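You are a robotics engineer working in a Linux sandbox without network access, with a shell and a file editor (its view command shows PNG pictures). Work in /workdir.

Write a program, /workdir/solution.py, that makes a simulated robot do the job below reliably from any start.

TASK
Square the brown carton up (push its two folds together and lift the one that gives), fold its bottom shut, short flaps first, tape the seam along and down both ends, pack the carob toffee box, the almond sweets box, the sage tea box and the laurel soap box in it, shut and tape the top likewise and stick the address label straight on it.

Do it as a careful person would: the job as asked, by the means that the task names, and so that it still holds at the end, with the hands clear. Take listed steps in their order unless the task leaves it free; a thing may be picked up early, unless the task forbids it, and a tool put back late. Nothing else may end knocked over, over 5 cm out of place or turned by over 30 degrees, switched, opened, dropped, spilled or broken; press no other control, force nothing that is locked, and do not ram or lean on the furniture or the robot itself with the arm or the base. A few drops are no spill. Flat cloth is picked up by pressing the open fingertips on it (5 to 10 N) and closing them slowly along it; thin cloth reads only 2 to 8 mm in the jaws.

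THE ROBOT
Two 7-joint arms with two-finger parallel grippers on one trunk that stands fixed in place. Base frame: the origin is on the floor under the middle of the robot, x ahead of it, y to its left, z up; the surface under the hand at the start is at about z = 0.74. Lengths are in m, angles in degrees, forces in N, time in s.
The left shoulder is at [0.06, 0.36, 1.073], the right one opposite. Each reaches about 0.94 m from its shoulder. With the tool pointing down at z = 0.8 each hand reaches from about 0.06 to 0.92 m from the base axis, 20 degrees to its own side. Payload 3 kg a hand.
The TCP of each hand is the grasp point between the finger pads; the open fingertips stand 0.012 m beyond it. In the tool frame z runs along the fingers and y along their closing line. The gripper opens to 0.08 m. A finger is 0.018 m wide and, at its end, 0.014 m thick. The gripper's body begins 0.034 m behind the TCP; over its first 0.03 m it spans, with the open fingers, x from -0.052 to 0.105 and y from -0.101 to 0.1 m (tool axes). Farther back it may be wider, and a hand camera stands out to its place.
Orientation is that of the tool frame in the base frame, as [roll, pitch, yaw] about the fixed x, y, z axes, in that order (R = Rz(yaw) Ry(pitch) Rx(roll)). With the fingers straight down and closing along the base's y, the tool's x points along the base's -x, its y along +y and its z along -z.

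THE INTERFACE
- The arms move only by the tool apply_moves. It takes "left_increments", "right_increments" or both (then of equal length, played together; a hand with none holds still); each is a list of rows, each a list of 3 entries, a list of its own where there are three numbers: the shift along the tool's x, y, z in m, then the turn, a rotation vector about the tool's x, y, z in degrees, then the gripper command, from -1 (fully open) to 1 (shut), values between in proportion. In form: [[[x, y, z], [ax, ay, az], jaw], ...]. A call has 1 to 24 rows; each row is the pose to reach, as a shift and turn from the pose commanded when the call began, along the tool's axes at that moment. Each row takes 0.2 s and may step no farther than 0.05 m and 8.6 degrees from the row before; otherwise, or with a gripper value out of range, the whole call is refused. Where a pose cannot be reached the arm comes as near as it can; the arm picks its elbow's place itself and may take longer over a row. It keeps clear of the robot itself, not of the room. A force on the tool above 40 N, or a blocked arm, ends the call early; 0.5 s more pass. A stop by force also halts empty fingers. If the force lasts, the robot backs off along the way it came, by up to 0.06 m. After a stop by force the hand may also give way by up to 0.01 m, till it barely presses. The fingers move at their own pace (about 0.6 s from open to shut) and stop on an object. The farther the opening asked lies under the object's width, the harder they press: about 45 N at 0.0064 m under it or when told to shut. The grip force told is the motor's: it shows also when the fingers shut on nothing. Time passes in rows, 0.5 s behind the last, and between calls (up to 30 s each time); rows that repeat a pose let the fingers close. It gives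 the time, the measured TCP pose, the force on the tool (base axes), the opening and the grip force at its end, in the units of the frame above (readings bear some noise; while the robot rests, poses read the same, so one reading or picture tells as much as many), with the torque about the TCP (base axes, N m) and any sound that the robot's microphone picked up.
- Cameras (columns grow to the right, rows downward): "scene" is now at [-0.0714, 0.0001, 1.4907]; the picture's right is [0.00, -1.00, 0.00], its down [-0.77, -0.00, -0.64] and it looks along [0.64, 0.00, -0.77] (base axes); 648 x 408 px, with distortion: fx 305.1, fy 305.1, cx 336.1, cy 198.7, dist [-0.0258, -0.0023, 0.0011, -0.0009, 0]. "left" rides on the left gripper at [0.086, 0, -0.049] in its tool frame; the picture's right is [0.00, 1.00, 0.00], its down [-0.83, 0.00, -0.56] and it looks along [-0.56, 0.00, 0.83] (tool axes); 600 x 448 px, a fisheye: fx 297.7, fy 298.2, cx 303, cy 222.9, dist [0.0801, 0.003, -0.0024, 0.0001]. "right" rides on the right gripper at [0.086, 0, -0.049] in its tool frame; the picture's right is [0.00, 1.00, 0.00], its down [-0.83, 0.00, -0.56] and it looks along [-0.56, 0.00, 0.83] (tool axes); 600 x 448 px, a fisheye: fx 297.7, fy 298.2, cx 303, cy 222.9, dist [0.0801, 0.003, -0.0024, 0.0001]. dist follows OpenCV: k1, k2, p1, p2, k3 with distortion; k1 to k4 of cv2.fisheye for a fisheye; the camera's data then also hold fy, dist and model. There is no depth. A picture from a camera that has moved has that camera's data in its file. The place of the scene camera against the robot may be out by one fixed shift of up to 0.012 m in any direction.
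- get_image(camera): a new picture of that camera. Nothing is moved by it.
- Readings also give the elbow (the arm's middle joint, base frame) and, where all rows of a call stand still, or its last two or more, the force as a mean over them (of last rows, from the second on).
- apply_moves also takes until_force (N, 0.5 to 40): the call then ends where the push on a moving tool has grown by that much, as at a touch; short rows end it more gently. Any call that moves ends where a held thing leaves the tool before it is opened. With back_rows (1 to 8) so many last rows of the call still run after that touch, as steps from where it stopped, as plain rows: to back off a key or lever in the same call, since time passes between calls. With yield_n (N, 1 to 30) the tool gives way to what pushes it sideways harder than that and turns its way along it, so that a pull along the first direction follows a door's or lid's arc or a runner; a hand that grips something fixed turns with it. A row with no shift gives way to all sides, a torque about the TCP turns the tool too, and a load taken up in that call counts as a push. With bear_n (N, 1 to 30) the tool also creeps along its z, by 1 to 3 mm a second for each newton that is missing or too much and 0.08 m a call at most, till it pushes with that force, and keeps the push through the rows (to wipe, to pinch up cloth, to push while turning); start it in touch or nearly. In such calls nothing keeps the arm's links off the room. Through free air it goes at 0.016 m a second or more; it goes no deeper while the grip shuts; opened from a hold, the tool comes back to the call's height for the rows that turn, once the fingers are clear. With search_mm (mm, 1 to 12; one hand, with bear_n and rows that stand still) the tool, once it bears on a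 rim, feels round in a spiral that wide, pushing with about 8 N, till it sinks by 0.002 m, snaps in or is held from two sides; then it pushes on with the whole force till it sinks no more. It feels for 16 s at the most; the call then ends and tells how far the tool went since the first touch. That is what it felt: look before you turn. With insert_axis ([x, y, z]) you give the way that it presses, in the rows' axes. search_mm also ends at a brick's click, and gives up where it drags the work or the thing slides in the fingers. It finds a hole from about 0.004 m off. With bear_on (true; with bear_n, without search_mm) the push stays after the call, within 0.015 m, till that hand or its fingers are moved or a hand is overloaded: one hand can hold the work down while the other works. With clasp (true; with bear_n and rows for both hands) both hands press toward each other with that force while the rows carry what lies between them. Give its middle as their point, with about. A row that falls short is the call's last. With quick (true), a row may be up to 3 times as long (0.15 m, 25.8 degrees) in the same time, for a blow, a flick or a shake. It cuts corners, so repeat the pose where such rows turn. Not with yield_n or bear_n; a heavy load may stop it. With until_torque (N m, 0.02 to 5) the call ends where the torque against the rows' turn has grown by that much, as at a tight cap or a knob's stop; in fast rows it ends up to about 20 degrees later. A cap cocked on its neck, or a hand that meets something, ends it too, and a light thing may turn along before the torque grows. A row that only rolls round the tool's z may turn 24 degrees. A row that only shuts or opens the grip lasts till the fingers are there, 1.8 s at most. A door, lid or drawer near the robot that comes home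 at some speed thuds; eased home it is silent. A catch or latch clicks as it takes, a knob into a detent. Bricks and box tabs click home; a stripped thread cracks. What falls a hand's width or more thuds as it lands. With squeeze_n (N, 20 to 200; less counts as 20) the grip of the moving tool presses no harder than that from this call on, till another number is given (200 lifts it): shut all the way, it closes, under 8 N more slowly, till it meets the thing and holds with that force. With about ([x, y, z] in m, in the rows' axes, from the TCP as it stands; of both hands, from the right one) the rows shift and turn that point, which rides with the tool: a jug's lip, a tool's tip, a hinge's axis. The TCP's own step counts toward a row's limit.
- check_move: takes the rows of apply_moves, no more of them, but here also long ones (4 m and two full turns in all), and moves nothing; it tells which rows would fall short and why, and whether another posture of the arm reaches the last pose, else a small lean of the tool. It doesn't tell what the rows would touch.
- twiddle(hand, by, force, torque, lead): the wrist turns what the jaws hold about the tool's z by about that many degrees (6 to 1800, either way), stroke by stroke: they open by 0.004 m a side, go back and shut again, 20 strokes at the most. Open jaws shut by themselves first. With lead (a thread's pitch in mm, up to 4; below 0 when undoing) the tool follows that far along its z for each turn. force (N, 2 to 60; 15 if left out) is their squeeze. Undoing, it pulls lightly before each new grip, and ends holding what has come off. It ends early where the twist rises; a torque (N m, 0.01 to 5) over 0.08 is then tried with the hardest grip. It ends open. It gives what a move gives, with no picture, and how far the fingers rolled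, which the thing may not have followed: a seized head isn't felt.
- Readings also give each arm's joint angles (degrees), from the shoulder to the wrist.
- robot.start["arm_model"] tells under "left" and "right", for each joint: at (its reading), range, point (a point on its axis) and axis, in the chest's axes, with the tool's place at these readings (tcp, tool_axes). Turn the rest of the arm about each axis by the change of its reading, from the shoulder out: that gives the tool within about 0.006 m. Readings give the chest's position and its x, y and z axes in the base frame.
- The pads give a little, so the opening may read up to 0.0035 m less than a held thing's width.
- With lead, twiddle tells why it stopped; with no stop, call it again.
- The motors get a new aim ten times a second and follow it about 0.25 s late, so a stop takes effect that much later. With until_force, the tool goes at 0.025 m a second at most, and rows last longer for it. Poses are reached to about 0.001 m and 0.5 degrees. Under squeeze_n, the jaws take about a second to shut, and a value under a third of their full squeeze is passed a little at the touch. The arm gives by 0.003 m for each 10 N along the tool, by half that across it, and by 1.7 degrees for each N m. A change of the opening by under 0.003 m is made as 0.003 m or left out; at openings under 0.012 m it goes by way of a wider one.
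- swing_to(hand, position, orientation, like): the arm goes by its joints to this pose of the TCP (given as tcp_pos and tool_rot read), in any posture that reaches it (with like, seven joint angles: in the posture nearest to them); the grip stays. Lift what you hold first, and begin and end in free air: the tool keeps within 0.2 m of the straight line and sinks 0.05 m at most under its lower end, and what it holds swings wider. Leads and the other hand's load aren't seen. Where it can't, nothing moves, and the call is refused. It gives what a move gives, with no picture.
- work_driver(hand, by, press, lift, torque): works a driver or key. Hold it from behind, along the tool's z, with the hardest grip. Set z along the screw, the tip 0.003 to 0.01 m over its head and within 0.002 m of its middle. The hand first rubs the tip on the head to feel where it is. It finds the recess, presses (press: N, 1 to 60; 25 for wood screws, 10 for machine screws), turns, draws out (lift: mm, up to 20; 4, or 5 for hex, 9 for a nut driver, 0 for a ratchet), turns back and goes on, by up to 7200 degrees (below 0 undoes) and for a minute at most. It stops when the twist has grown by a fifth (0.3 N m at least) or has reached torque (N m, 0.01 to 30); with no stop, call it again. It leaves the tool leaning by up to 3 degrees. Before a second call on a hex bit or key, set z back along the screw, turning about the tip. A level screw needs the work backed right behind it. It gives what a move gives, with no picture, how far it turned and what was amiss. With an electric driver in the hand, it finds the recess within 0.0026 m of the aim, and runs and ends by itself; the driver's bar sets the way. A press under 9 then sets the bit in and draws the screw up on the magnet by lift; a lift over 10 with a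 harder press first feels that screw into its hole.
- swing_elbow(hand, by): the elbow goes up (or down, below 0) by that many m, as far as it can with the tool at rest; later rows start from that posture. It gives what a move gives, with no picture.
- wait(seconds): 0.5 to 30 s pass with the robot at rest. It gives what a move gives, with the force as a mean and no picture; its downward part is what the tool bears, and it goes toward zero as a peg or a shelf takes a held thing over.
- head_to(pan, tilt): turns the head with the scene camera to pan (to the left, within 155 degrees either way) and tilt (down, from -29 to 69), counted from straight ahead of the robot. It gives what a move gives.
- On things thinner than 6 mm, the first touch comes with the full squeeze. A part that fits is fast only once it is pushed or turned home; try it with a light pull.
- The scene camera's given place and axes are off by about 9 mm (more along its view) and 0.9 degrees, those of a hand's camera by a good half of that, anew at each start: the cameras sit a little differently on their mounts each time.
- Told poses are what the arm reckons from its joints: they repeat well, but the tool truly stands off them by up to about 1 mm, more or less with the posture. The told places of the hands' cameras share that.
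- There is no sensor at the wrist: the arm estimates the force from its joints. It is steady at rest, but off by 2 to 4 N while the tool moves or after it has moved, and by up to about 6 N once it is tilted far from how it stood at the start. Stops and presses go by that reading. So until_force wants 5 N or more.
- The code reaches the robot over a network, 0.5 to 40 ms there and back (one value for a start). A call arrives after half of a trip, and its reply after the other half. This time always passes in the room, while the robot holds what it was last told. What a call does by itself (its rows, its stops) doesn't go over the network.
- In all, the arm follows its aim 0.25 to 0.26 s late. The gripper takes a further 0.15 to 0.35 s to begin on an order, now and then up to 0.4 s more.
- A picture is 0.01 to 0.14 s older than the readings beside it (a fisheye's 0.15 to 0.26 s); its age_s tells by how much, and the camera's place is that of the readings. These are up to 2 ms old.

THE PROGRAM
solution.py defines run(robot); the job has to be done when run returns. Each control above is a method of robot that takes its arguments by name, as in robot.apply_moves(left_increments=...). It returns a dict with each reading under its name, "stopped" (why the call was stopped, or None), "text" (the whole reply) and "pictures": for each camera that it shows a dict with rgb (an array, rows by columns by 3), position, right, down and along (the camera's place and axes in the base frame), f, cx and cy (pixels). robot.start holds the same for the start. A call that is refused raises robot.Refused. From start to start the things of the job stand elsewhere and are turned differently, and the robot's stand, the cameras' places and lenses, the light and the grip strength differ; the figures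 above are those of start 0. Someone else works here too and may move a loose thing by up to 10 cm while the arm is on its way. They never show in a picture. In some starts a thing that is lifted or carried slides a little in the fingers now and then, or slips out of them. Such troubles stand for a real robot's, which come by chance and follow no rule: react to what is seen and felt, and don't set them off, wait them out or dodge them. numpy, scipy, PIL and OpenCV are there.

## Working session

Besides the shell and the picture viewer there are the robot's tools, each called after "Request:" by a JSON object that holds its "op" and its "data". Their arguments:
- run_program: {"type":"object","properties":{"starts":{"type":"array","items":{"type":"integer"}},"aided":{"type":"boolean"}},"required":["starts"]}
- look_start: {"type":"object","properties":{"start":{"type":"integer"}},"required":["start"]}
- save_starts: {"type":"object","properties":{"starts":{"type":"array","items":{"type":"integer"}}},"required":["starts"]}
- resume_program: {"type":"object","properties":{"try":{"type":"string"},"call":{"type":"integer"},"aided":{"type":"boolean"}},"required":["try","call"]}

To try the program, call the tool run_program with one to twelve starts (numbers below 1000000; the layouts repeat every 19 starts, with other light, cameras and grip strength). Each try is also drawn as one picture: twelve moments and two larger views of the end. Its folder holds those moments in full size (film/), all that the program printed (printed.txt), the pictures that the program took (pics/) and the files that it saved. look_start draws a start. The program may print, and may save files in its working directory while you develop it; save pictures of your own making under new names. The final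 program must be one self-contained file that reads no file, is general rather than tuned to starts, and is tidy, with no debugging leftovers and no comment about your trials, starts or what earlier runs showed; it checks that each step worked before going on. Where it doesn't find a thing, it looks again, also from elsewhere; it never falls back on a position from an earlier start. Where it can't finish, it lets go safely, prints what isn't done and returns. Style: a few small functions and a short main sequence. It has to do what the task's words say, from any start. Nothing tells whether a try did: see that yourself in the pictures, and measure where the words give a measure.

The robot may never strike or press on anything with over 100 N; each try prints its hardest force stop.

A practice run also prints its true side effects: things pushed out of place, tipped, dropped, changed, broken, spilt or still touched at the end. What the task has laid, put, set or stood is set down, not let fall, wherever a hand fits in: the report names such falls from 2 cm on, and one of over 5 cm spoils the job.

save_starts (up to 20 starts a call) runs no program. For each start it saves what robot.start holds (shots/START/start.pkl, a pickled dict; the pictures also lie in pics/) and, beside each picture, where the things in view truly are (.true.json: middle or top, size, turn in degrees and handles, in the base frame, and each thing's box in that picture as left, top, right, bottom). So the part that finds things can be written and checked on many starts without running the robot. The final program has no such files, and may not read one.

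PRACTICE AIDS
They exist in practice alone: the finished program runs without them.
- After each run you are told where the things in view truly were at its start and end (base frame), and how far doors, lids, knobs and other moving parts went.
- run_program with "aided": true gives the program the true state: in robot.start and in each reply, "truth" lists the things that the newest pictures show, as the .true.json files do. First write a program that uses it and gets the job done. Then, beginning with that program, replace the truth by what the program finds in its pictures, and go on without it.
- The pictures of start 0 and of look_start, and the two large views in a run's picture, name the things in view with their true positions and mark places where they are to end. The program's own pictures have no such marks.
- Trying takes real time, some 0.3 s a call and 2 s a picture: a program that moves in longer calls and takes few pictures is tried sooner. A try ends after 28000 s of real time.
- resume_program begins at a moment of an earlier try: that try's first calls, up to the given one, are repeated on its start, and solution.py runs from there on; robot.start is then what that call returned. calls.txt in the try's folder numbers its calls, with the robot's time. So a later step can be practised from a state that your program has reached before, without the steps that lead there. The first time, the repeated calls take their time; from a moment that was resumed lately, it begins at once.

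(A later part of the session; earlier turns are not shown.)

Request:
{"op": "run_program", "data": {"starts": [86,87,88,89,90,91,92,93,94,95,96,97]}}

```text
start 86: the program ran to its end; ended at 1098 s after 697 calls; force stops 0; side effects: none; picture: runs/103_start86/film.png
truly, at the start (base frame, m): brown carton middle [0.416, -0.182, 0.742], turned -20.0 degrees; carob toffee box middle [0.502, 0.068, 0.756], turned -11.0 degrees; brown carton inside top [0.403, -0.219, 0.818], turned -20.0 degrees; almond sweets box middle [0.393, 0.173, 0.758], turned -2.0 degrees; sage tea box middle [0.381, 0.027, 0.76], turned -57.0 degrees; laurel soap box middle [0.513, 0.165, 0.755], turned 71.0 degrees; address label middle [0.631, 0.047, 0.815], turned -74.0 degrees; brown carton back wall middle [0.557, -0.234, 0.751], turned to 178.0 degrees (shut 90.0, open 0.0); brown carton left wall middle [0.393, -0.173, 0.748], turned to 2.0 degrees (shut 90.0, open 0.0); brown carton left bottom flap middle [0.365, -0.248, 0.748], turned to 0.0 degrees (shut 90.0, open 0.0); brown carton back bottom flap middle [0.528, -0.313, 0.751], turned to 0.0 degrees (shut 90.0, open 0.0); brown carton front bottom flap middle [0.387, -0.261, 0.742], turned to 0.0 degrees (shut 90.0, open 0.0); label feeder middle [0.656, 0.055, 0.777], turned -74.0 degrees; brown carton left top flap middle [0.421, -0.099, 0.748], turned to 0.0 degrees (shut 90.0, open 0.0); brown carton back top flap middle [0.586, -0.156, 0.751], turned to 0.0 degrees (shut 90.0, open 0.0); brown carton front top flap middle [0.446, -0.104, 0.742], turned to 0.0 degrees (shut 90.0, open 0.0)
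truly, at the end (base frame, m): brown carton middle [0.438, -0.105, 0.787], turned 36.0 degrees; address label middle [0.503, -0.202, 0.835], turned 127.0 degrees; red tape gun middle [0.482, -0.516, 0.769], turned -3.0 degrees; brown carton left top flap middle [0.434, -0.202, 0.829], turned to 89.9 degrees (shut 90.0, open 0.0); brown carton back top flap middle [0.512, -0.194, 0.833], turned to 90.2 degrees (shut 90.0, open 0.0)
truly, parts that move: brown carton back wall turns from 90 (shut) to 0 (open) degrees: 178 at the start, 46.2 to 178 on the way, 92.4 at the end; brown carton left wall turns from 90 (shut) to 0 (open) degrees: 2 at the start, 2 to 133.8 on the way, 87.6 at the end; brown carton left bottom flap turns from 90 (shut) to 0 (open) degrees: 0 at the start, 0 to 108.8 on the way, 89.7 at the end; brown carton back bottom flap turns from 90 (shut) to 0 (open) degrees: 0 at the start, -45.7 to 90.3 on the way, 90 at the end; brown carton front bottom flap turns from 90 (shut) to 0 (open) degrees: 0 at the start, -44.9 to 90.3 on the way, 90 at the end; brown carton left top flap turns from 90 (shut) to 0 (open) degrees: 0 at the start, 0 to 90.2 on the way, 89.9 at the end; brown carton back top flap turns from 90 (shut) to 0 (open) degrees: 0 at the start, -65.9 to 90.2 on the way, 90.2 at the end; brown carton front top flap turns from 90 (shut) to 0 (open) degrees: 0 at the start, -63.4 to 90.3 on the way, 90.2 at the end
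the carob toffee box is not in the hand

start 87: the program ran to its end; ended at 1060 s after 668 calls; force stops 0; side effects: none; picture: runs/103_start87/film.png
truly, at the start (base frame, m): brown carton middle [0.361, -0.209, 0.742], turned -4.0 degrees; carob toffee box middle [0.318, 0.047, 0.756], turned 163.0 degrees; brown carton inside top [0.359, -0.248, 0.818], turned -4.0 degrees; almond sweets box middle [0.304, 0.174, 0.758], turned 144.0 degrees; sage tea box middle [0.423, -0.002, 0.76], turned -170.0 degrees; laurel soap box middle [0.412, 0.171, 0.755], turned -77.0 degrees; address label middle [0.59, 0.021, 0.815], turned -82.0 degrees; label feeder middle [0.616, 0.024, 0.777], turned -82.0 degrees; brown carton back bottom flap middle [0.505, -0.303, 0.751], turned to 0.0 degrees (shut 90.0, open 0.0); red tape gun middle [0.439, -0.521, 0.769], turned 3.0 degrees; brown carton back wall middle [0.511, -0.219, 0.751], turned to 178.0 degrees (shut 90.0, open 0.0); brown carton front bottom flap middle [0.355, -0.292, 0.742], turned to 0.0 degrees (shut 90.0, open 0.0); brown carton left bottom flap middle [0.331, -0.287, 0.748], turned to 0.0 degrees (shut 90.0, open 0.0); brown carton left wall middle [0.336, -0.207, 0.748], turned to 2.0 degrees (shut 90.0, open 0.0); brown carton back top flap middle [0.517, -0.136, 0.751], turned to 0.0 degrees (shut 90.0, open 0.0); brown carton right top flap middle [0.542, -0.141, 0.744], turned to -0.0 degrees (shut 90.0, open 0.0)
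truly, at the end (base frame, m): brown carton middle [0.401, -0.145, 0.787], turned 38.0 degrees; address label middle [0.476, -0.235, 0.835], turned 129.0 degrees; red tape gun middle [0.444, -0.523, 0.769], turned 4.0 degrees; brown carton back top flap middle [0.477, -0.232, 0.833], turned to 90.3 degrees (shut 90.0, open 0.0); brown carton left top flap middle [0.4, -0.242, 0.829], turned to 89.9 degrees (shut 90.0, open 0.0); brown carton back wall middle [0.501, -0.262, 0.787], turned to 92.5 degrees (shut 90.0, open 0.0); brown carton left wall middle [0.371, -0.266, 0.787], turned to 87.5 degrees (shut 90.0, open 0.0)
truly, parts that move: brown carton back bottom flap turns from 90 (shut) to 0 (open) degrees: 0 at the start, -45.3 to 90.3 on the way, 90 at the end; brown carton back wall turns from 90 (shut) to 0 (open) degrees: 178 at the start, 46.9 to 178 on the way, 92.5 at the end; brown carton front bottom flap turns from 90 (shut) to 0 (open) degrees: 0 at the start, -45.4 to 90.3 on the way, 90 at the end; brown carton left bottom flap turns from 90 (shut) to 0 (open) degrees: 0 at the start, -0.6 to 107 on the way, 89.7 at the end; brown carton left wall turns from 90 (shut) to 0 (open) degrees: 2 at the start, 2 to 133.1 on the way, 87.5 at the end; brown carton back top flap turns from 90 (shut) to 0 (open) degrees: 0 at the start, -68.9 to 90.3 on the way, 90.3 at the end; brown carton right top flap turns from 90 (shut) to 0 (open) degrees: -0 at the start, -0 to 91.3 on the way, 89.9 at the end; brown carton front top flap turns from 90 (shut) to 0 (open) degrees: 0 at the start, -65.4 to 90.3 on the way, 90.3 at the end

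start 88: the program ran to its end; ended at 997 s after 628 calls; force stops 0; side effects: none; picture: runs/103_start88/film.png
truly, at the start (base frame, m): brown carton middle [0.587, -0.189, 0.742], turned -70.0 degrees; carob toffee box middle [0.486, 0.011, 0.756], turned -21.0 degrees; brown carton inside top [0.55, -0.202, 0.818], turned -70.0 degrees; almond sweets box middle [0.39, 0.108, 0.758], turned 156.0 degrees; sage tea box middle [0.546, 0.127, 0.76], turned 172.0 degrees; laurel soap box middle [0.657, 0.19, 0.755], turned -46.0 degrees; address label middle [0.684, 0.038, 0.815], turned -104.0 degrees; brown carton back bottom flap middle [0.559, -0.358, 0.751], turned to 0.0 degrees (shut 90.0, open 0.0); brown carton front bottom flap middle [0.508, -0.217, 0.742], turned to 0.0 degrees (shut 90.0, open 0.0); brown carton back wall middle [0.638, -0.33, 0.751], turned to 178.0 degrees (shut 90.0, open 0.0); brown carton left bottom flap middle [0.503, -0.192, 0.748], turned to 0.0 degrees (shut 90.0, open 0.0); brown carton left wall middle [0.579, -0.165, 0.748], turned to 2.0 degrees (shut 90.0, open 0.0); brown carton back top flap middle [0.717, -0.302, 0.751], turned to 0.0 degrees (shut 90.0, open 0.0); brown carton front top flap middle [0.666, -0.161, 0.742], turned to 0.0 degrees (shut 90.0, open 0.0); brown carton left top flap middle [0.654, -0.138, 0.748], turned to 0.0 degrees (shut 90.0, open 0.0); label feeder middle [0.71, 0.032, 0.777], turned -104.0 degrees
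truly, at the end (base frame, m): brown carton middle [0.418, -0.085, 0.787], turned 36.0 degrees; address label middle [0.49, -0.174, 0.835], turned 127.0 degrees; red tape gun middle [0.64, -0.581, 0.769], turned -10.0 degrees
truly, parts that move: brown carton back bottom flap turns from 90 (shut) to 0 (open) degrees: 0 at the start, -45.1 to 90.3 on the way, 90 at the end; brown carton front bottom flap turns from 90 (shut) to 0 (open) degrees: 0 at the start, -45.2 to 90.3 on the way, 90 at the end; brown carton back wall turns from 90 (shut) to 0 (open) degrees: 178 at the start, 46.3 to 178 on the way, 92.5 at the end; brown carton left bottom flap turns from 90 (shut) to 0 (open) degrees: 0 at the start, -0.1 to 107.1 on the way, 89.7 at the end; brown carton left wall turns from 90 (shut) to 0 (open) degrees: 2 at the start, 2 to 133.7 on the way, 87.5 at the end; brown carton back top flap turns from 90 (shut) to 0 (open) degrees: 0 at the start, -66.7 to 90.3 on the way, 90.2 at the end; brown carton front top flap turns from 90 (shut) to 0 (open) degrees: 0 at the start, -61.5 to 90.2 on the way, 90.2 at the end; brown carton left top flap turns from 90 (shut) to 0 (open) degrees: 0 at the start, 0 to 91 on the way, 89.9 at the end

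start 89: the program ran to its end; ended at 1126 s after 685 calls; force stops 0; side effects: none; picture: runs/103_start89/film.png
truly, at the start (base frame, m): brown carton middle [0.445, -0.181, 0.742], turned -68.0 degrees; carob toffee box middle [0.333, 0.019, 0.756], turned -92.0 degrees; brown carton inside top [0.408, -0.196, 0.818], turned -68.0 degrees; almond sweets box middle [0.386, 0.112, 0.758], turned -11.0 degrees; sage tea box middle [0.476, 0.089, 0.76], turned -80.0 degrees; laurel soap box middle [0.479, 0.218, 0.755], turned 46.0 degrees; address label middle [0.599, 0.181, 0.815], turned -89.0 degrees; label feeder middle [0.625, 0.182, 0.777], turned -89.0 degrees; brown carton back wall middle [0.501, -0.32, 0.751], turned to 178.0 degrees (shut 90.0, open 0.0); brown carton back bottom flap middle [0.424, -0.351, 0.751], turned to 0.0 degrees (shut 90.0, open 0.0); brown carton back top flap middle [0.579, -0.288, 0.751], turned to 0.0 degrees (shut 90.0, open 0.0); brown carton left wall middle [0.436, -0.158, 0.748], turned to 2.0 degrees (shut 90.0, open 0.0); brown carton front bottom flap middle [0.367, -0.212, 0.742], turned to 0.0 degrees (shut 90.0, open 0.0); brown carton left bottom flap middle [0.361, -0.188, 0.748], turned to 0.0 degrees (shut 90.0, open 0.0); brown carton front top flap middle [0.523, -0.149, 0.742], turned to 0.0 degrees (shut 90.0, open 0.0); brown carton left top flap middle [0.51, -0.128, 0.748], turned to 0.0 degrees (shut 90.0, open 0.0)
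truly, at the end (base frame, m): brown carton middle [0.401, -0.106, 0.787], turned 39.0 degrees; address label middle [0.476, -0.194, 0.835], turned 129.0 degrees; red tape gun middle [0.556, -0.543, 0.769], turned 3.0 degrees; brown carton back top flap middle [0.479, -0.192, 0.833], turned to 90.3 degrees (shut 90.0, open 0.0); brown carton left top flap middle [0.402, -0.203, 0.829], turned to 89.9 degrees (shut 90.0, open 0.0)
truly, parts that move: brown carton back wall turns from 90 (shut) to 0 (open) degrees: 178 at the start, 46.8 to 178 on the way, 92.5 at the end; brown carton back bottom flap turns from 90 (shut) to 0 (open) degrees: 0 at the start, -45.8 to 90.3 on the way, 90 at the end; brown carton back top flap turns from 90 (shut) to 0 (open) degrees: 0 at the start, -67.5 to 90.3 on the way, 90.3 at the end; brown carton left wall turns from 90 (shut) to 0 (open) degrees: 2 at the start, 2 to 133.2 on the way, 87.5 at the end; brown carton front bottom flap turns from 90 (shut) to 0 (open) degrees: 0 at the start, -45.3 to 90.3 on the way, 90.1 at the end; brown carton left bottom flap turns from 90 (shut) to 0 (open) degrees: 0 at the start, -0.4 to 108.8 on the way, 89.7 at the end; brown carton front top flap turns from 90 (shut) to 0 (open) degrees: 0 at the start, -61.8 to 90.3 on the way, 90.2 at the end; brown carton left top flap turns from 90 (shut) to 0 (open) degrees: 0 at the start, 0 to 90.1 on the way, 89.9 at the end

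start 90: the program ran to its end; ended at 749 s after 522 calls; force stops 0; side effects: none; picture: runs/103_start90/film.png
truly, at the start (base frame, m): brown carton middle [0.35, -0.18, 0.742], turned -91.0 degrees; carob toffee box middle [0.302, -0.003, 0.756], turned 175.0 degrees; brown carton inside top [0.31, -0.179, 0.818], turned -91.0 degrees; almond sweets box middle [0.3, 0.11, 0.758], turned 141.0 degrees; sage tea box middle [0.419, -0.008, 0.76], turned -133.0 degrees; laurel soap box middle [0.436, 0.149, 0.755], turned -95.0 degrees; address label middle [0.547, 0.09, 0.815], turned -108.0 degrees; label feeder middle [0.571, 0.083, 0.777], turned -108.0 degrees; brown carton back top flap middle [0.432, -0.33, 0.751], turned to 0.0 degrees (shut 90.0, open 0.0); leaflet middle [0.674, -0.242, 0.873], turned -102.0 degrees; brown carton back wall middle [0.349, -0.33, 0.751], turned to 178.0 degrees (shut 90.0, open 0.0); brown carton front top flap middle [0.434, -0.18, 0.742], turned to 0.0 degrees (shut 90.0, open 0.0); brown carton left top flap middle [0.43, -0.155, 0.748], turned to 0.0 degrees (shut 90.0, open 0.0); brown carton back bottom flap middle [0.265, -0.329, 0.751], turned to 0.0 degrees (shut 90.0, open 0.0); brown carton left wall middle [0.35, -0.155, 0.748], turned to 2.0 degrees (shut 90.0, open 0.0); red tape gun middle [0.472, -0.646, 0.769], turned 10.0 degrees
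truly, at the end (base frame, m): brown carton middle [0.293, -0.048, 0.861], turned -119.0 degrees; carob toffee box middle [0.623, 0.258, 0.756], turned 180.0 degrees; brown carton inside top [0.361, -0.085, 0.901], turned -119.0 degrees; almond sweets box middle [0.36, 0.28, 0.758], turned 0.0 degrees; sage tea box middle [0.502, 0.28, 0.76], turned 180.0 degrees; laurel soap box middle [0.349, 0.159, 0.755], turned -97.0 degrees; address label middle [0.547, 0.09, 0.815], turned -108.0 degrees
truly, parts that move: brown carton back top flap turns from 90 (shut) to 0 (open) degrees: 0 at the start, 0 to 5.7 on the way, 2.1 at the end; brown carton back wall turns from 90 (shut) to 0 (open) degrees: 178 at the start, 46.9 to 178 on the way, 92.5 at the end; brown carton front top flap turns from 90 (shut) to 0 (open) degrees: 0 at the start, -2 to 3 on the way, 0 at the end; brown carton left top flap turns from 90 (shut) to 0 (open) degrees: 0 at the start, 0 to 0 on the way, 0 at the end; brown carton back bottom flap turns from 90 (shut) to 0 (open) degrees: 0 at the start, -45.3 to 90.3 on the way, 49.3 at the end; brown carton left wall turns from 90 (shut) to 0 (open) degrees: 2 at the start, 2 to 133.1 on the way, 87.5 at the end; brown carton front bottom flap turns from 90 (shut) to 0 (open) degrees: 0 at the start, -44.7 to 90.3 on the way, 42.2 at the end; brown carton left bottom flap turns from 90 (shut) to 0 (open) degrees: 0 at the start, -0.2 to 108.1 on the way, 88.5 at the end
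a move was stopped (stopped in row 12 (left hand): the held thing left the tool; the commanded pose is now the measured one)
a move was stopped (stopped in row 15 (right hand): the held thing left the tool; the commanded pose is now the measured one)
the tape gun is nowhere to be seen
the tape gun is nowhere to be seen
the tape gun is nowhere to be seen
the tape gun is nowhere to be seen
the tape gun is nowhere to be seen
the tape gun is nowhere to be seen
Not done: tape, return gun, turn over, splay, pack, recentre, fold short flaps, fold long flaps, tape, stow gun, stick label, inspect label

start 91: the program ran to its end; ended at 1006 s after 643 calls; force stops 0; side effects: none; picture: runs/103_start91/film.png
truly, at the start (base frame, m): brown carton middle [0.39, -0.27, 0.742], turned -105.0 degrees; carob toffee box middle [0.43, 0.043, 0.756], turned 35.0 degrees; brown carton inside top [0.351, -0.26, 0.818], turned -105.0 degrees; almond sweets box middle [0.3, 0.066, 0.758], turned -98.0 degrees; sage tea box middle [0.474, 0.188, 0.76], turned -8.0 degrees; laurel soap box middle [0.409, -0.061, 0.755], turned 44.0 degrees; address label middle [0.586, -0.063, 0.815], turned -90.0 degrees; brown carton left top flap middle [0.473, -0.267, 0.748], turned to 0.0 degrees (shut 90.0, open 0.0); brown carton front top flap middle [0.47, -0.292, 0.742], turned to 0.0 degrees (shut 90.0, open 0.0); brown carton left wall middle [0.396, -0.246, 0.748], turned to 2.0 degrees (shut 90.0, open 0.0); brown carton back top flap middle [0.432, -0.437, 0.751], turned to 0.0 degrees (shut 90.0, open 0.0); brown carton back wall middle [0.351, -0.415, 0.751], turned to 178.0 degrees (shut 90.0, open 0.0); brown carton left bottom flap middle [0.319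, -0.225, 0.748], turned to 0.0 degrees (shut 90.0, open 0.0); brown carton front bottom flap middle [0.309, -0.248, 0.742], turned to 0.0 degrees (shut 90.0, open 0.0); brown carton back bottom flap middle [0.27, -0.393, 0.751], turned to 0.0 degrees (shut 90.0, open 0.0); label feeder middle [0.612, -0.063, 0.777], turned -90.0 degrees
truly, at the end (base frame, m): brown carton middle [0.397, -0.221, 0.787], turned 40.0 degrees; address label middle [0.479, -0.299, 0.835], turned 131.0 degrees; brown carton back top flap middle [0.476, -0.305, 0.833], turned to 90.3 degrees (shut 90.0, open 0.0); brown carton left top flap middle [0.399, -0.318, 0.829], turned to 89.9 degrees (shut 90.0, open 0.0); red tape gun middle [0.529, -0.617, 0.769], turned 23.0 degrees; brown carton back wall middle [0.5, -0.334, 0.787], turned to 92.4 degrees (shut 90.0, open 0.0); brown carton left wall middle [0.371, -0.343, 0.787], turned to 87.6 degrees (shut 90.0, open 0.0); brown carton front top flap middle [0.421, -0.25, 0.833], turned to 90.3 degrees (shut 90.0, open 0.0); brown carton right top flap middle [0.498, -0.238, 0.829], turned to 89.9 degrees (shut 90.0, open 0.0)
truly, parts that move: brown carton left top flap turns from 90 (shut) to 0 (open) degrees: 0 at the start, 0 to 92.5 on the way, 89.9 at the end; brown carton front top flap turns from 90 (shut) to 0 (open) degrees: 0 at the start, -71.6 to 90.3 on the way, 90.3 at the end; brown carton left wall turns from 90 (shut) to 0 (open) degrees: 2 at the start, 2 to 134.5 on the way, 87.6 at the end; brown carton back top flap turns from 90 (shut) to 0 (open) degrees: 0 at the start, -64.4 to 90.3 on the way, 90.3 at the end; brown carton back wall turns from 90 (shut) to 0 (open) degrees: 178 at the start, 45.5 to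 178 on the way, 92.4 at the end; brown carton left bottom flap turns from 90 (shut) to 0 (open) degrees: 0 at the start, -0.4 to 108.5 on the way, 89.7 at the end; brown carton front bottom flap turns from 90 (shut) to 0 (open) degrees: 0 at the start, -45 to 90.3 on the way, 90 at the end; brown carton back bottom flap turns from 90 (shut) to 0 (open) degrees: 0 at the start, -45.5 to 90.3 on the way, 90 at the end
the sage tea box is not in the hand

start 92: the program ran to its end; ended at 1056 s after 674 calls; force stops 0; side effects: none; picture: runs/103_start92/film.png
truly, at the start (base frame, m): brown carton middle [0.42, -0.182, 0.742], turned 21.0 degrees; carob toffee box middle [0.34, 0.122, 0.756], turned -115.0 degrees; brown carton inside top [0.434, -0.219, 0.818], turned 21.0 degrees; almond sweets box middle [0.371, 0.275, 0.758], turned -60.0 degrees; sage tea box middle [0.534, 0.132, 0.76], turned -4.0 degrees; laurel soap box middle [0.437, 0.084, 0.755], turned 119.0 degrees; address label middle [0.493, 0.287, 0.815], turned -57.0 degrees; brown carton back bottom flap middle [0.59, -0.207, 0.751], turned to 0.0 degrees (shut 90.0, open 0.0); brown carton back wall middle [0.56, -0.128, 0.751], turned to 178.0 degrees (shut 90.0, open 0.0); brown carton front bottom flap middle [0.45, -0.26, 0.742], turned to 0.0 degrees (shut 90.0, open 0.0); brown carton left bottom flap middle [0.425, -0.266, 0.748], turned to 0.0 degrees (shut 90.0, open 0.0); brown carton left wall middle [0.396, -0.191, 0.748], turned to 2.0 degrees (shut 90.0, open 0.0); brown carton back top flap middle [0.53, -0.05, 0.751], turned to 0.0 degrees (shut 90.0, open 0.0); label feeder middle [0.515, 0.301, 0.777], turned -57.0 degrees; brown carton right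 top flap middle [0.554, -0.045, 0.744], turned to -0.0 degrees (shut 90.0, open 0.0); leaflet middle [0.766, -0.085, 0.873], turned -72.0 degrees
truly, at the end (base frame, m): brown carton middle [0.406, -0.122, 0.787], turned 38.0 degrees; address label middle [0.438, -0.158, 0.835], turned 127.0 degrees; red tape gun middle [0.603, -0.467, 0.769], turned -8.0 degrees; label feeder middle [0.515, 0.301, 0.777], turned -57.0 degrees; brown carton back top flap middle [0.483, -0.209, 0.833], turned to 90.3 degrees (shut 90.0, open 0.0); brown carton left top flap middle [0.406, -0.219, 0.829], turned to 90.0 degrees (shut 90.0, open 0.0); brown carton back wall middle [0.507, -0.239, 0.787], turned to 92.5 degrees (shut 90.0, open 0.0)
truly, parts that move: brown carton back bottom flap turns from 90 (shut) to 0 (open) degrees: 0 at the start, -45.4 to 90.3 on the way, 90 at the end; brown carton back wall turns from 90 (shut) to 0 (open) degrees: 178 at the start, 46.3 to 178 on the way, 92.5 at the end; brown carton front bottom flap turns from 90 (shut) to 0 (open) degrees: 0 at the start, -45.5 to 90.3 on the way, 90 at the end; brown carton left bottom flap turns from 90 (shut) to 0 (open) degrees: 0 at the start, -0.2 to 106.4 on the way, 89.7 at the end; brown carton left wall turns from 90 (shut) to 0 (open) degrees: 2 at the start, 2 to 133.7 on the way, 87.5 at the end; brown carton back top flap turns from 90 (shut) to 0 (open) degrees: 0 at the start, -66.6 to 90.3 on the way, 90.3 at the end; brown carton right top flap turns from 90 (shut) to 0 (open) degrees: -0 at the start, -0.1 to 90 on the way, 90 at the end; brown carton front top flap turns from 90 (shut) to 0 (open) degrees: 0 at the start, -73.8 to 90.3 on the way, 90.3 at the end

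start 93: the program ran to its end; ended at 1155 s after 732 calls; force stops 0; side effects: none; picture: runs/103_start93/film.png
truly, at the start (base frame, m): brown carton middle [0.445, -0.275, 0.742], turned -10.0 degrees; carob toffee box middle [0.316, -0.119, 0.756], turned -73.0 degrees; brown carton inside top [0.439, -0.314, 0.818], turned -10.0 degrees; almond sweets box middle [0.314, 0.08, 0.758], turned -41.0 degrees; sage tea box middle [0.409, -0.029, 0.76], turned -81.0 degrees; laurel soap box middle [0.425, 0.098, 0.755], turned 120.0 degrees; address label middle [0.558, -0.043, 0.815], turned -103.0 degrees; label feeder middle [0.583, -0.049, 0.777], turned -103.0 degrees; brown carton left bottom flap middle [0.407, -0.35, 0.748], turned to 0.0 degrees (shut 90.0, open 0.0); brown carton front bottom flap middle [0.431, -0.358, 0.742], turned to 0.0 degrees (shut 90.0, open 0.0); brown carton left wall middle [0.421, -0.271, 0.748], turned to 2.0 degrees (shut 90.0, open 0.0); brown carton back bottom flap middle [0.579, -0.383, 0.751], turned to 0.0 degrees (shut 90.0, open 0.0); brown carton back wall middle [0.593, -0.301, 0.751], turned to 178.0 degrees (shut 90.0, open 0.0); brown carton left top flap middle [0.434, -0.192, 0.748], turned to 0.0 degrees (shut 90.0, open 0.0); brown carton back top flap middle [0.607, -0.218, 0.751], turned to 0.0 degrees (shut 90.0, open 0.0); brown carton front top flap middle [0.46, -0.193, 0.742], turned to 0.0 degrees (shut 90.0, open 0.0)
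truly, at the end (base frame, m): brown carton middle [0.371, -0.229, 0.787], turned 45.0 degrees; address label middle [0.455, -0.306, 0.835], turned 135.0 degrees; brown carton back top flap middle [0.457, -0.306, 0.833], turned to 90.3 degrees (shut 90.0, open 0.0); brown carton left top flap middle [0.381, -0.325, 0.829], turned to 89.9 degrees (shut 90.0, open 0.0); red tape gun middle [0.516, -0.63, 0.769], turned 13.0 degrees; brown carton back wall middle [0.484, -0.333, 0.787], turned to 92.6 degrees (shut 90.0, open 0.0); brown carton left wall middle [0.355, -0.353, 0.787], turned to 87.4 degrees (shut 90.0, open 0.0); brown carton front top flap middle [0.398, -0.256, 0.833], turned to 90.2 degrees (shut 90.0, open 0.0); brown carton right top flap middle [0.474, -0.237, 0.829], turned to 89.9 degrees (shut 90.0, open 0.0)
truly, parts that move: brown carton left bottom flap turns from 90 (shut) to 0 (open) degrees: 0 at the start, 0 to 107.2 on the way, 89.7 at the end; brown carton front bottom flap turns from 90 (shut) to 0 (open) degrees: 0 at the start, -45.2 to 90.3 on the way, 90.1 at the end; brown carton left wall turns from 90 (shut) to 0 (open) degrees: 2 at the start, 2 to 133.7 on the way, 87.4 at the end; brown carton back bottom flap turns from 90 (shut) to 0 (open) degrees: 0 at the start, -45.8 to 90.3 on the way, 90 at the end; brown carton back wall turns from 90 (shut) to 0 (open) degrees: 178 at the start, 46.3 to 178 on the way, 92.6 at the end; brown carton left top flap turns from 90 (shut) to 0 (open) degrees: 0 at the start, 0 to 92.2 on the way, 89.9 at the end; brown carton back top flap turns from 90 (shut) to 0 (open) degrees: 0 at the start, -65.9 to 90.3 on the way, 90.3 at the end; brown carton front top flap turns from 90 (shut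) to 0 (open) degrees: 0 at the start, -60.3 to 90.3 on the way, 90.2 at the end
a move was stopped (stopped in row 10 (right hand): the held thing left the tool; the commanded pose is now the measured one)
a move was stopped (stopped in row 18 (right hand): the held thing left the tool; the commanded pose is now the measured one)

start 94: the program ran to its end; ended at 1109 s after 703 calls; force stops 0; side effects: none; picture: runs/103_start94/film.png
truly, at the start (base frame, m): brown carton middle [0.532, -0.261, 0.742], turned -42.0 degrees; carob toffee box middle [0.454, -0.063, 0.756], turned -156.0 degrees; brown carton inside top [0.506, -0.29, 0.818], turned -42.0 degrees; almond sweets box middle [0.413, 0.045, 0.758], turned 173.0 degrees; sage tea box middle [0.566, -0.042, 0.76], turned -150.0 degrees; laurel soap box middle [0.522, 0.07, 0.755], turned -30.0 degrees; address label middle [0.695, 0.067, 0.815], turned -116.0 degrees; label feeder middle [0.718, 0.055, 0.777], turned -116.0 degrees; brown carton back bottom flap middle [0.587, -0.424, 0.751], turned to 0.0 degrees (shut 90.0, open 0.0); brown carton front bottom flap middle [0.476, -0.323, 0.742], turned to 0.0 degrees (shut 90.0, open 0.0); brown carton left bottom flap middle [0.46, -0.303, 0.748], turned to 0.0 degrees (shut 90.0, open 0.0); brown carton back wall middle [0.643, -0.362, 0.751], turned to 178.0 degrees (shut 90.0, open 0.0); red tape gun middle [0.55, -0.567, 0.769], turned 8.0 degrees; brown carton left wall middle [0.514, -0.244, 0.748], turned to 2.0 degrees (shut 90.0, open 0.0); brown carton back top flap middle [0.7, -0.3, 0.751], turned to 0.0 degrees (shut 90.0, open 0.0); brown carton left top flap middle [0.568, -0.185, 0.748], turned to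 0.0 degrees (shut 90.0, open 0.0)
truly, at the end (base frame, m): brown carton middle [0.408, -0.113, 0.787], turned 42.0 degrees; address label middle [0.487, -0.194, 0.835], turned 132.0 degrees; red tape gun middle [0.554, -0.568, 0.769], turned 9.0 degrees; brown carton left top flap middle [0.414, -0.209, 0.829], turned to 89.9 degrees (shut 90.0, open 0.0); brown carton back top flap middle [0.491, -0.194, 0.833], turned to 90.3 degrees (shut 90.0, open 0.0)
truly, parts that move: brown carton back bottom flap turns from 90 (shut) to 0 (open) degrees: 0 at the start, -45.7 to 90.3 on the way, 90 at the end; brown carton front bottom flap turns from 90 (shut) to 0 (open) degrees: 0 at the start, -45.1 to 90.3 on the way, 90.1 at the end; brown carton left bottom flap turns from 90 (shut) to 0 (open) degrees: 0 at the start, 0 to 106.3 on the way, 89.7 at the end; brown carton back wall turns from 90 (shut) to 0 (open) degrees: 178 at the start, 46.6 to 178 on the way, 92.5 at the end; brown carton left wall turns from 90 (shut) to 0 (open) degrees: 2 at the start, 2 to 133.4 on the way, 87.5 at the end; brown carton back top flap turns from 90 (shut) to 0 (open) degrees: 0 at the start, -67.8 to 90.3 on the way, 90.3 at the end; brown carton left top flap turns from 90 (shut) to 0 (open) degrees: 0 at the start, 0 to 91.2 on the way, 89.9 at the end; brown carton front top flap turns from 90 (shut) to 0 (open) degrees: 0 at the start, -62.1 to 90.3 on the way, 90.3 at the end

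start 95: the program ran to its end; ended at 995 s after 636 calls; force stops 0; side effects: none; picture: runs/103_start95/film.png
truly, at the start (base frame, m): brown carton middle [0.557, -0.233, 0.742], turned -113.0 degrees; carob toffee box middle [0.452, -0.058, 0.756], turned -88.0 degrees; brown carton inside top [0.52, -0.218, 0.818], turned -113.0 degrees; almond sweets box middle [0.396, 0.173, 0.758], turned 113.0 degrees; sage tea box middle [0.393, 0.041, 0.76], turned 93.0 degrees; laurel soap box middle [0.5, 0.209, 0.755], turned 101.0 degrees; address label middle [0.648, 0.0, 0.815], turned -116.0 degrees; brown carton back top flap middle [0.576, -0.404, 0.751], turned to 0.0 degrees (shut 90.0, open 0.0); brown carton back wall middle [0.499, -0.371, 0.751], turned to 178.0 degrees (shut 90.0, open 0.0); label feeder middle [0.671, -0.011, 0.777], turned -116.0 degrees; brown carton back bottom flap middle [0.421, -0.339, 0.751], turned to 0.0 degrees (shut 90.0, open 0.0); brown carton front top flap middle [0.634, -0.266, 0.742], turned to 0.0 degrees (shut 90.0, open 0.0); brown carton left top flap middle [0.64, -0.241, 0.748], turned to 0.0 degrees (shut 90.0, open 0.0); brown carton left wall middle [0.567, -0.21, 0.748], turned to 2.0 degrees (shut 90.0, open 0.0); brown carton front bottom flap middle [0.48, -0.2, 0.742], turned to 0.0 degrees (shut 90.0, open 0.0); brown carton left bottom flap middle [0.493, -0.179, 0.748], turned to 0.0 degrees (shut 90.0, open 0.0)
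truly, at the end (base frame, m): brown carton middle [0.401, -0.161, 0.787], turned 42.0 degrees; address label middle [0.429, -0.191, 0.835], turned 132.0 degrees; red tape gun middle [0.547, -0.637, 0.769], turned -7.0 degrees; brown carton left top flap middle [0.407, -0.258, 0.829], turned to 89.9 degrees (shut 90.0, open 0.0); brown carton back top flap middle [0.483, -0.243, 0.833], turned to 90.2 degrees (shut 90.0, open 0.0); brown carton back wall middle [0.509, -0.271, 0.787], turned to 92.4 degrees (shut 90.0, open 0.0); brown carton left wall middle [0.38, -0.285, 0.787], turned to 87.6 degrees (shut 90.0, open 0.0); brown carton front top flap middle [0.427, -0.19, 0.833], turned to 90.3 degrees (shut 90.0, open 0.0)
truly, parts that move: brown carton back top flap turns from 90 (shut) to 0 (open) degrees: 0 at the start, -66.4 to 90.3 on the way, 90.2 at the end; brown carton back wall turns from 90 (shut) to 0 (open) degrees: 178 at the start, 46.3 to 178 on the way, 92.4 at the end; brown carton back bottom flap turns from 90 (shut) to 0 (open) degrees: 0 at the start, -45.4 to 90.3 on the way, 90 at the end; brown carton front top flap turns from 90 (shut) to 0 (open) degrees: 0 at the start, -61.1 to 90.3 on the way, 90.3 at the end; brown carton left top flap turns from 90 (shut) to 0 (open) degrees: 0 at the start, 0 to 90.3 on the way, 89.9 at the end; brown carton left wall turns from 90 (shut) to 0 (open) degrees: 2 at the start, 2 to 133.7 on the way, 87.6 at the end; brown carton front bottom flap turns from 90 (shut) to 0 (open) degrees: 0 at the start, -45.1 to 90.3 on the way, 90 at the end; brown carton left bottom flap turns from 90 (shut) to 0 (open) degrees: 0 at the start, -0.3 to 108.3 on the way, 89.7 at the end

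start 96: the program ran to its end; ended at 1049 s after 661 calls; force stops 0; side effects: none; picture: runs/103_start96/film.png
truly, at the start (base frame, m): brown carton middle [0.614, -0.239, 0.742], turned -81.0 degrees; carob toffee box middle [0.423, -0.016, 0.756], turned -120.0 degrees; brown carton inside top [0.575, -0.245, 0.818], turned -81.0 degrees; almond sweets box middle [0.442, 0.165, 0.758], turned -138.0 degrees; sage tea box middle [0.55, -0.044, 0.76], turned -77.0 degrees; laurel soap box middle [0.436, -0.267, 0.755], turned -50.0 degrees; address label middle [0.669, -0.047, 0.815], turned -91.0 degrees; label feeder middle [0.695, -0.048, 0.777], turned -91.0 degrees; brown carton back bottom flap middle [0.555, -0.4, 0.751], turned to 0.0 degrees (shut 90.0, open 0.0); brown carton front bottom flap middle [0.531, -0.252, 0.742], turned to 0.0 degrees (shut 90.0, open 0.0); brown carton left bottom flap middle [0.531, -0.227, 0.748], turned to 0.0 degrees (shut 90.0, open 0.0); brown carton back wall middle [0.638, -0.387, 0.751], turned to 178.0 degrees (shut 90.0, open 0.0); brown carton left wall middle [0.61, -0.214, 0.748], turned to 2.0 degrees (shut 90.0, open 0.0); brown carton left top flap middle [0.689, -0.201, 0.748], turned to 0.0 degrees (shut 90.0, open 0.0); brown carton front top flap middle [0.697, -0.225, 0.742], turned to 0.0 degrees (shut 90.0, open 0.0); brown carton back top flap middle [0.721, -0.373, 0.751], turned to 0.0 degrees (shut 90.0, open 0.0)
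truly, at the end (base frame, m): brown carton middle [0.414, -0.188, 0.787], turned 36.0 degrees; address label middle [0.482, -0.279, 0.835], turned 126.0 degrees; brown carton back top flap middle [0.487, -0.277, 0.833], turned to 90.2 degrees (shut 90.0, open 0.0); brown carton left top flap middle [0.41, -0.284, 0.829], turned to 89.9 degrees (shut 90.0, open 0.0); red tape gun middle [0.577, -0.596, 0.769], turned -9.0 degrees; brown carton back wall middle [0.51, -0.308, 0.787], turned to 92.2 degrees (shut 90.0, open 0.0); brown carton left wall middle [0.38, -0.308, 0.787], turned to 87.8 degrees (shut 90.0, open 0.0); brown carton front top flap middle [0.437, -0.218, 0.833], turned to 90.2 degrees (shut 90.0, open 0.0); brown carton right top flap middle [0.514, -0.211, 0.829], turned to 89.9 degrees (shut 90.0, open 0.0)
truly, parts that move: brown carton back bottom flap turns from 90 (shut) to 0 (open) degrees: 0 at the start, -45.6 to 90.3 on the way, 90 at the end; brown carton front bottom flap turns from 90 (shut) to 0 (open) degrees: 0 at the start, -44.7 to 90.3 on the way, 90.1 at the end; brown carton left bottom flap turns from 90 (shut) to 0 (open) degrees: 0 at the start, -0.3 to 107.8 on the way, 89.7 at the end; brown carton back wall turns from 90 (shut) to 0 (open) degrees: 178 at the start, 46.4 to 178 on the way, 92.2 at the end; brown carton left wall turns from 90 (shut) to 0 (open) degrees: 2 at the start, 2 to 133.6 on the way, 87.8 at the end; brown carton left top flap turns from 90 (shut) to 0 (open) degrees: 0 at the start, 0 to 91.8 on the way, 89.9 at the end; brown carton front top flap turns from 90 (shut) to 0 (open) degrees: 0 at the start, -60 to 90.3 on the way, 90.2 at the end; brown carton back top flap turns from 90 (shut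) to 0 (open) degrees: 0 at the start, -68 to 90.3 on the way, 90.2 at the end

start 97: the program ran to its end; ended at 1047 s after 663 calls; force stops 0; side effects: none; picture: runs/103_start97/film.png
truly, at the start (base frame, m): brown carton middle [0.405, -0.175, 0.742], turned -90.0 degrees; carob toffee box middle [0.333, -0.025, 0.756], turned -179.0 degrees; brown carton inside top [0.365, -0.175, 0.818], turned -90.0 degrees; almond sweets box middle [0.368, 0.108, 0.758], turned 166.0 degrees; sage tea box middle [0.503, -0.034, 0.76], turned -175.0 degrees; laurel soap box middle [0.39, 0.211, 0.755], turned 57.0 degrees; address label middle [0.535, 0.08, 0.815], turned -90.0 degrees; label feeder middle [0.561, 0.08, 0.777], turned -90.0 degrees; brown carton back top flap middle [0.489, -0.325, 0.751], turned to 0.0 degrees (shut 90.0, open 0.0); brown carton back wall middle [0.405, -0.325, 0.751], turned to 178.0 degrees (shut 90.0, open 0.0); red tape gun middle [0.444, -0.556, 0.769], turned 10.0 degrees; brown carton front top flap middle [0.489, -0.175, 0.742], turned to 0.0 degrees (shut 90.0, open 0.0); brown carton back bottom flap middle [0.321, -0.325, 0.751], turned to 0.0 degrees (shut 90.0, open 0.0); brown carton left top flap middle [0.485, -0.15, 0.748], turned to 0.0 degrees (shut 90.0, open 0.0); leaflet middle [0.809, -0.25, 0.873], turned -90.0 degrees; brown carton left wall middle [0.405, -0.15, 0.748], turned to 2.0 degrees (shut 90.0, open 0.0)
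truly, at the end (base frame, m): brown carton middle [0.389, -0.116, 0.787], turned 43.0 degrees; address label middle [0.472, -0.196, 0.835], turned 133.0 degrees; red tape gun middle [0.446, -0.555, 0.769], turned 11.0 degrees; brown carton left top flap middle [0.395, -0.213, 0.829], turned to 89.9 degrees (shut 90.0, open 0.0); brown carton back top flap middle [0.472, -0.197, 0.833], turned to 90.3 degrees (shut 90.0, open 0.0)
truly, parts that move: brown carton back top flap turns from 90 (shut) to 0 (open) degrees: 0 at the start, -66.3 to 90.3 on the way, 90.3 at the end; brown carton back wall turns from 90 (shut) to 0 (open) degrees: 178 at the start, 45.9 to 178 on the way, 92.5 at the end; brown carton front top flap turns from 90 (shut) to 0 (open) degrees: 0 at the start, -62.1 to 90.3 on the way, 90.2 at the end; brown carton back bottom flap turns from 90 (shut) to 0 (open) degrees: 0 at the start, -45.7 to 90.3 on the way, 90 at the end; brown carton left top flap turns from 90 (shut) to 0 (open) degrees: 0 at the start, 0 to 94.1 on the way, 89.9 at the end; brown carton left wall turns from 90 (shut) to 0 (open) degrees: 2 at the start, 2 to 134.1 on the way, 87.5 at the end; brown carton front bottom flap turns from 90 (shut) to 0 (open) degrees: 0 at the start, -45 to 90.3 on the way, 90 at the end; brown carton left bottom flap turns from 90 (shut) to 0 (open) degrees: 0 at the start, 0 to 106.5 on the way, 89.7 at the end
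```

View /workdir/runs/103_start90/film.png

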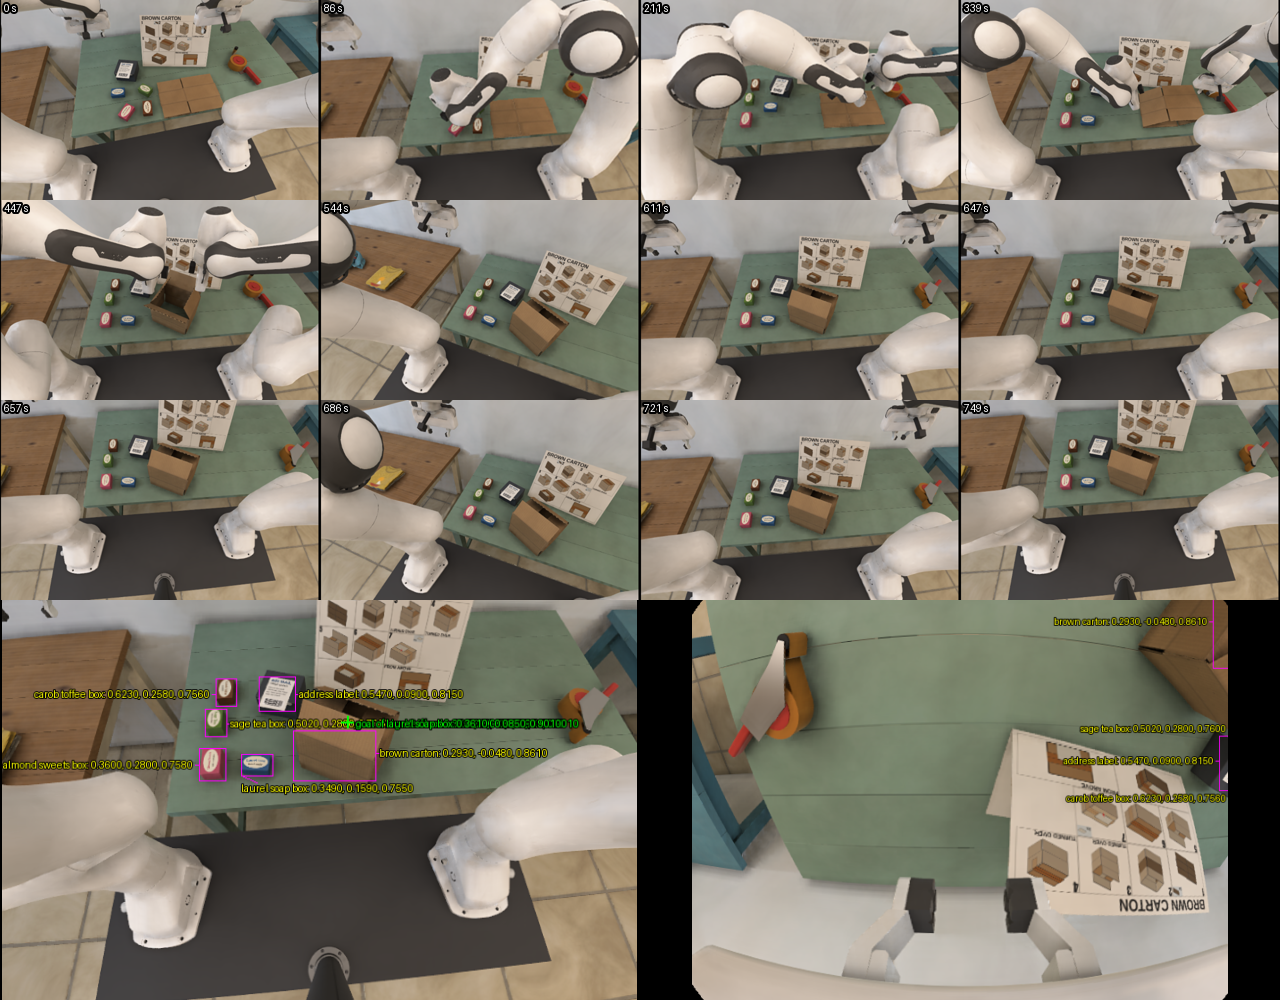

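```bash
cd /workdir; ls runs/103_start90/pics | grep png | tail -24 | tr '\n' ' '; ls runs/103_start90/film; sed -n 1,90p src/sight.py
```

```text
470_scene.png 473_scene.png 476_left.png 479_left.png 482_right.png 485_right.png 493_scene.png 497_scene.png 500_scene.png 503_scene.png 506_scene.png 509_left.png 512_left.png 515_right.png 518_right.png 526_scene.png 530_scene.png 533_scene.png 536_scene.png 539_scene.png 542_left.png 545_left.png 548_right.png 551_right.png 00_0s.png
01_86s.png
02_211s.png
03_339s.png
04_447s.png
05_544s.png
06_611s.png
07_647s.png
08_657s.png
09_686s.png
10_721s.png
11_749s.png


BOXES = {"carob toffee box": (0.08, 0.05, 0.032), "almond sweets box": (0.08, 0.052, 0.036),
         "sage tea box": (0.07, 0.048, 0.04), "laurel soap box": (0.075, 0.05, 0.03)}
LABEL_HEIGHT, GUN_HEIGHT = 0.815, 0.769
GRID = np.stack(np.meshgrid(np.arange(0.1, 1.2, 0.005), np.arange(-1.0, 0.8, 0.005), [TABLE], indexing="ij"), -1)[:, :, 0]


def white_patches(view, z, length, width, slack):
    """Poses of the white patches of about a size, the best match first."""
    white = (view.light > 0.2) & (view.mask("table") == 0)
    found = [(max(abs(a / length - 1), abs(b / width - 1)), T) for T, a, b in view.blobs(white.astype(np.uint8), z)]
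    return [T for off, T in sorted(found, key=lambda patch: patch[0]) if off < slack]


def find_box(view, name, slack=0.16, floor=TABLE):
    """The middle of a box's top, known by the white oval on it and the colour around that."""
    length, width, height = BOXES[name]
    ring = [[r * length * np.cos(a), r * width * np.sin(a), 0] for r in (0.48, 0.55, 0.62, 0.7) for a in np.arange(0, 6.28, 0.2)]
    for T in white_patches(view, floor + height, 0.89 * length, 0.76 * width, slack):
        votes = {other: view.sample(view.mask(other), placed(T, ring)).sum() for other in BOXES}
        if max(votes, key=votes.get) == name and votes[name] > 6:
            return T


def find_label(view, slack=0.12):
    """The middle of the label on its feeder, x toward the feeder's back."""
    for T in white_patches(view, LABEL_HEIGHT, 0.132, 0.088, slack):
        behind, before = (np.median(view.sample(view.light, placed(T, [[s * 0.068, y, 0] for y in (-0.02, 0, 0.02)]))) for s in (1, -1))
        if min(behind, before) < -0.3:
            return T if T[0, 0] > 0 else T @ level(0, 0, 0, 180)


def match_label(view, near):
    """The pose near another at which the label's rim shows best, white within and darker without."""
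    def rim(out):
        return ([[x, g * (0.038 + out), 0] for x in np.linspace(-0.03, 0.05, 9) for g in (1, -1)]
                + [[0.057 + out, y, 0] for y in np.linspace(-0.03, 0.03, 9)])

    shifts = np.arange(-0.021, 0.022, 0.003)
    tries = [near @ level(x, y, 0, yaw) for x in shifts for y in shifts for yaw in range(-24, 25, 2)]
    inner, outer = (view.sample(view.light, np.array([placed(T, rim(out)) for T in tries])) for out in (-0.002, 0.002))
    shown = np.clip((inner - outer) / 0.3, 0, 1).mean(1)
    best = [T for T, share in zip(tries, shown) if share > max(0.6, shown.max() - 0.03)]
    return reduce(lambda mean, k: blend(mean, best[k], 1 / (k + 1)), range(len(best)), near) if best else None


def find_label_grip(view, tool, grip):
    """The turn and shift of the hand with which the label in it hangs true; it may have slid."""
    usual = tool @ np.linalg.inv(grip)
    hanging = level(*usual[:3, 3], bearing(usual[:, 2])) @ pose([0.034, 0, -0.048], turn(Y, 57))
    found = match_label(view, hanging)
    if found is not None:
        off = np.linalg.inv(hanging) @ found
        return np.linalg.inv(usual) @ hanging @ np.linalg.inv(level(0, off[1, 3], 0, bearing(off[:, 0]))) @ np.linalg.inv(hanging) @ tool


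def find_upturned_gun(view):
    """The tape gun lying the wrong way up, known by its red handle, the grey plate next to that and the roll under the plate."""
    plate = [[x, -0.012, -0.029] for x in np.linspace(-0.01, 0.07, 9)]
    roll = [[0.037, 0.009, -0.018] + 0.044 * turn(Z, a)[:, 0] for a in range(40, 141, 10)]
    for (handle, a, b), yaw in product(view.blobs(view.mask("red"), GUN_HEIGHT + 0.008), (0, 180)):
        G = at_level(handle, GUN_HEIGHT) @ level(0, 0, 0, yaw) @ pose([0.088, -0.017, 0], turn(X, 180))
        if 0.115 < a < 0.165 and b < 0.07 and view.sample(view.mask("grey"), placed(G, plate)).mean() > 0.6 \
                and view.sample(view.mask("orange", "red"), placed(G, roll)).mean() > 0.3:
            return G


def find_gun(view):
    """The tape gun lying on its side, known by its round red hub and its red handle."""
    red = view.mask("red")
    for hub, a, b in view.blobs(red, GUN_HEIGHT + 0.026):
        if 0.058 < b <= a < 0.082:
            points = view.at_height(view.rays(np.argwhere(cv2.erode(red, np.ones((2, 2))))[:, ::-1] - 0.5), GUN_HEIGHT + 0.005) - hub[:3, 3]
            points = points[np.abs(np.hypot(*points.T[:2]) - 0.13) < 0.06, :2]
            if len(points) > 30:
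                middle = np.median(points, 0)
                yaw = bearing(-middle) - np.degrees(np.arcsin(0.026 / np.linalg.norm(middle)))
                return level(*hub[:2, 3], GUN_HEIGHT, yaw) @ pose([-0.037, -0.009, 0])
    return find_upturned_gun(view)


def handle_distances(view):
    """How far three stretches of the held tape gun's handle are from the hand's camera, by how wide they look."""
    r, g, b = view.rgb.transpose(2, 0, 1)
    parts = cv2.connectedComponents(((r > 1.45 * np.maximum(g, b)) & (g < 1.3 * b + 4)).astype(np.uint8))[1]
    widths = np.sum(parts[40:280] == max(1, parts[200, 303]), axis=1).reshape(3, -1)
    return 0.022 * view.lens[0, 0] / (1 + np.median(widths, 1))
```

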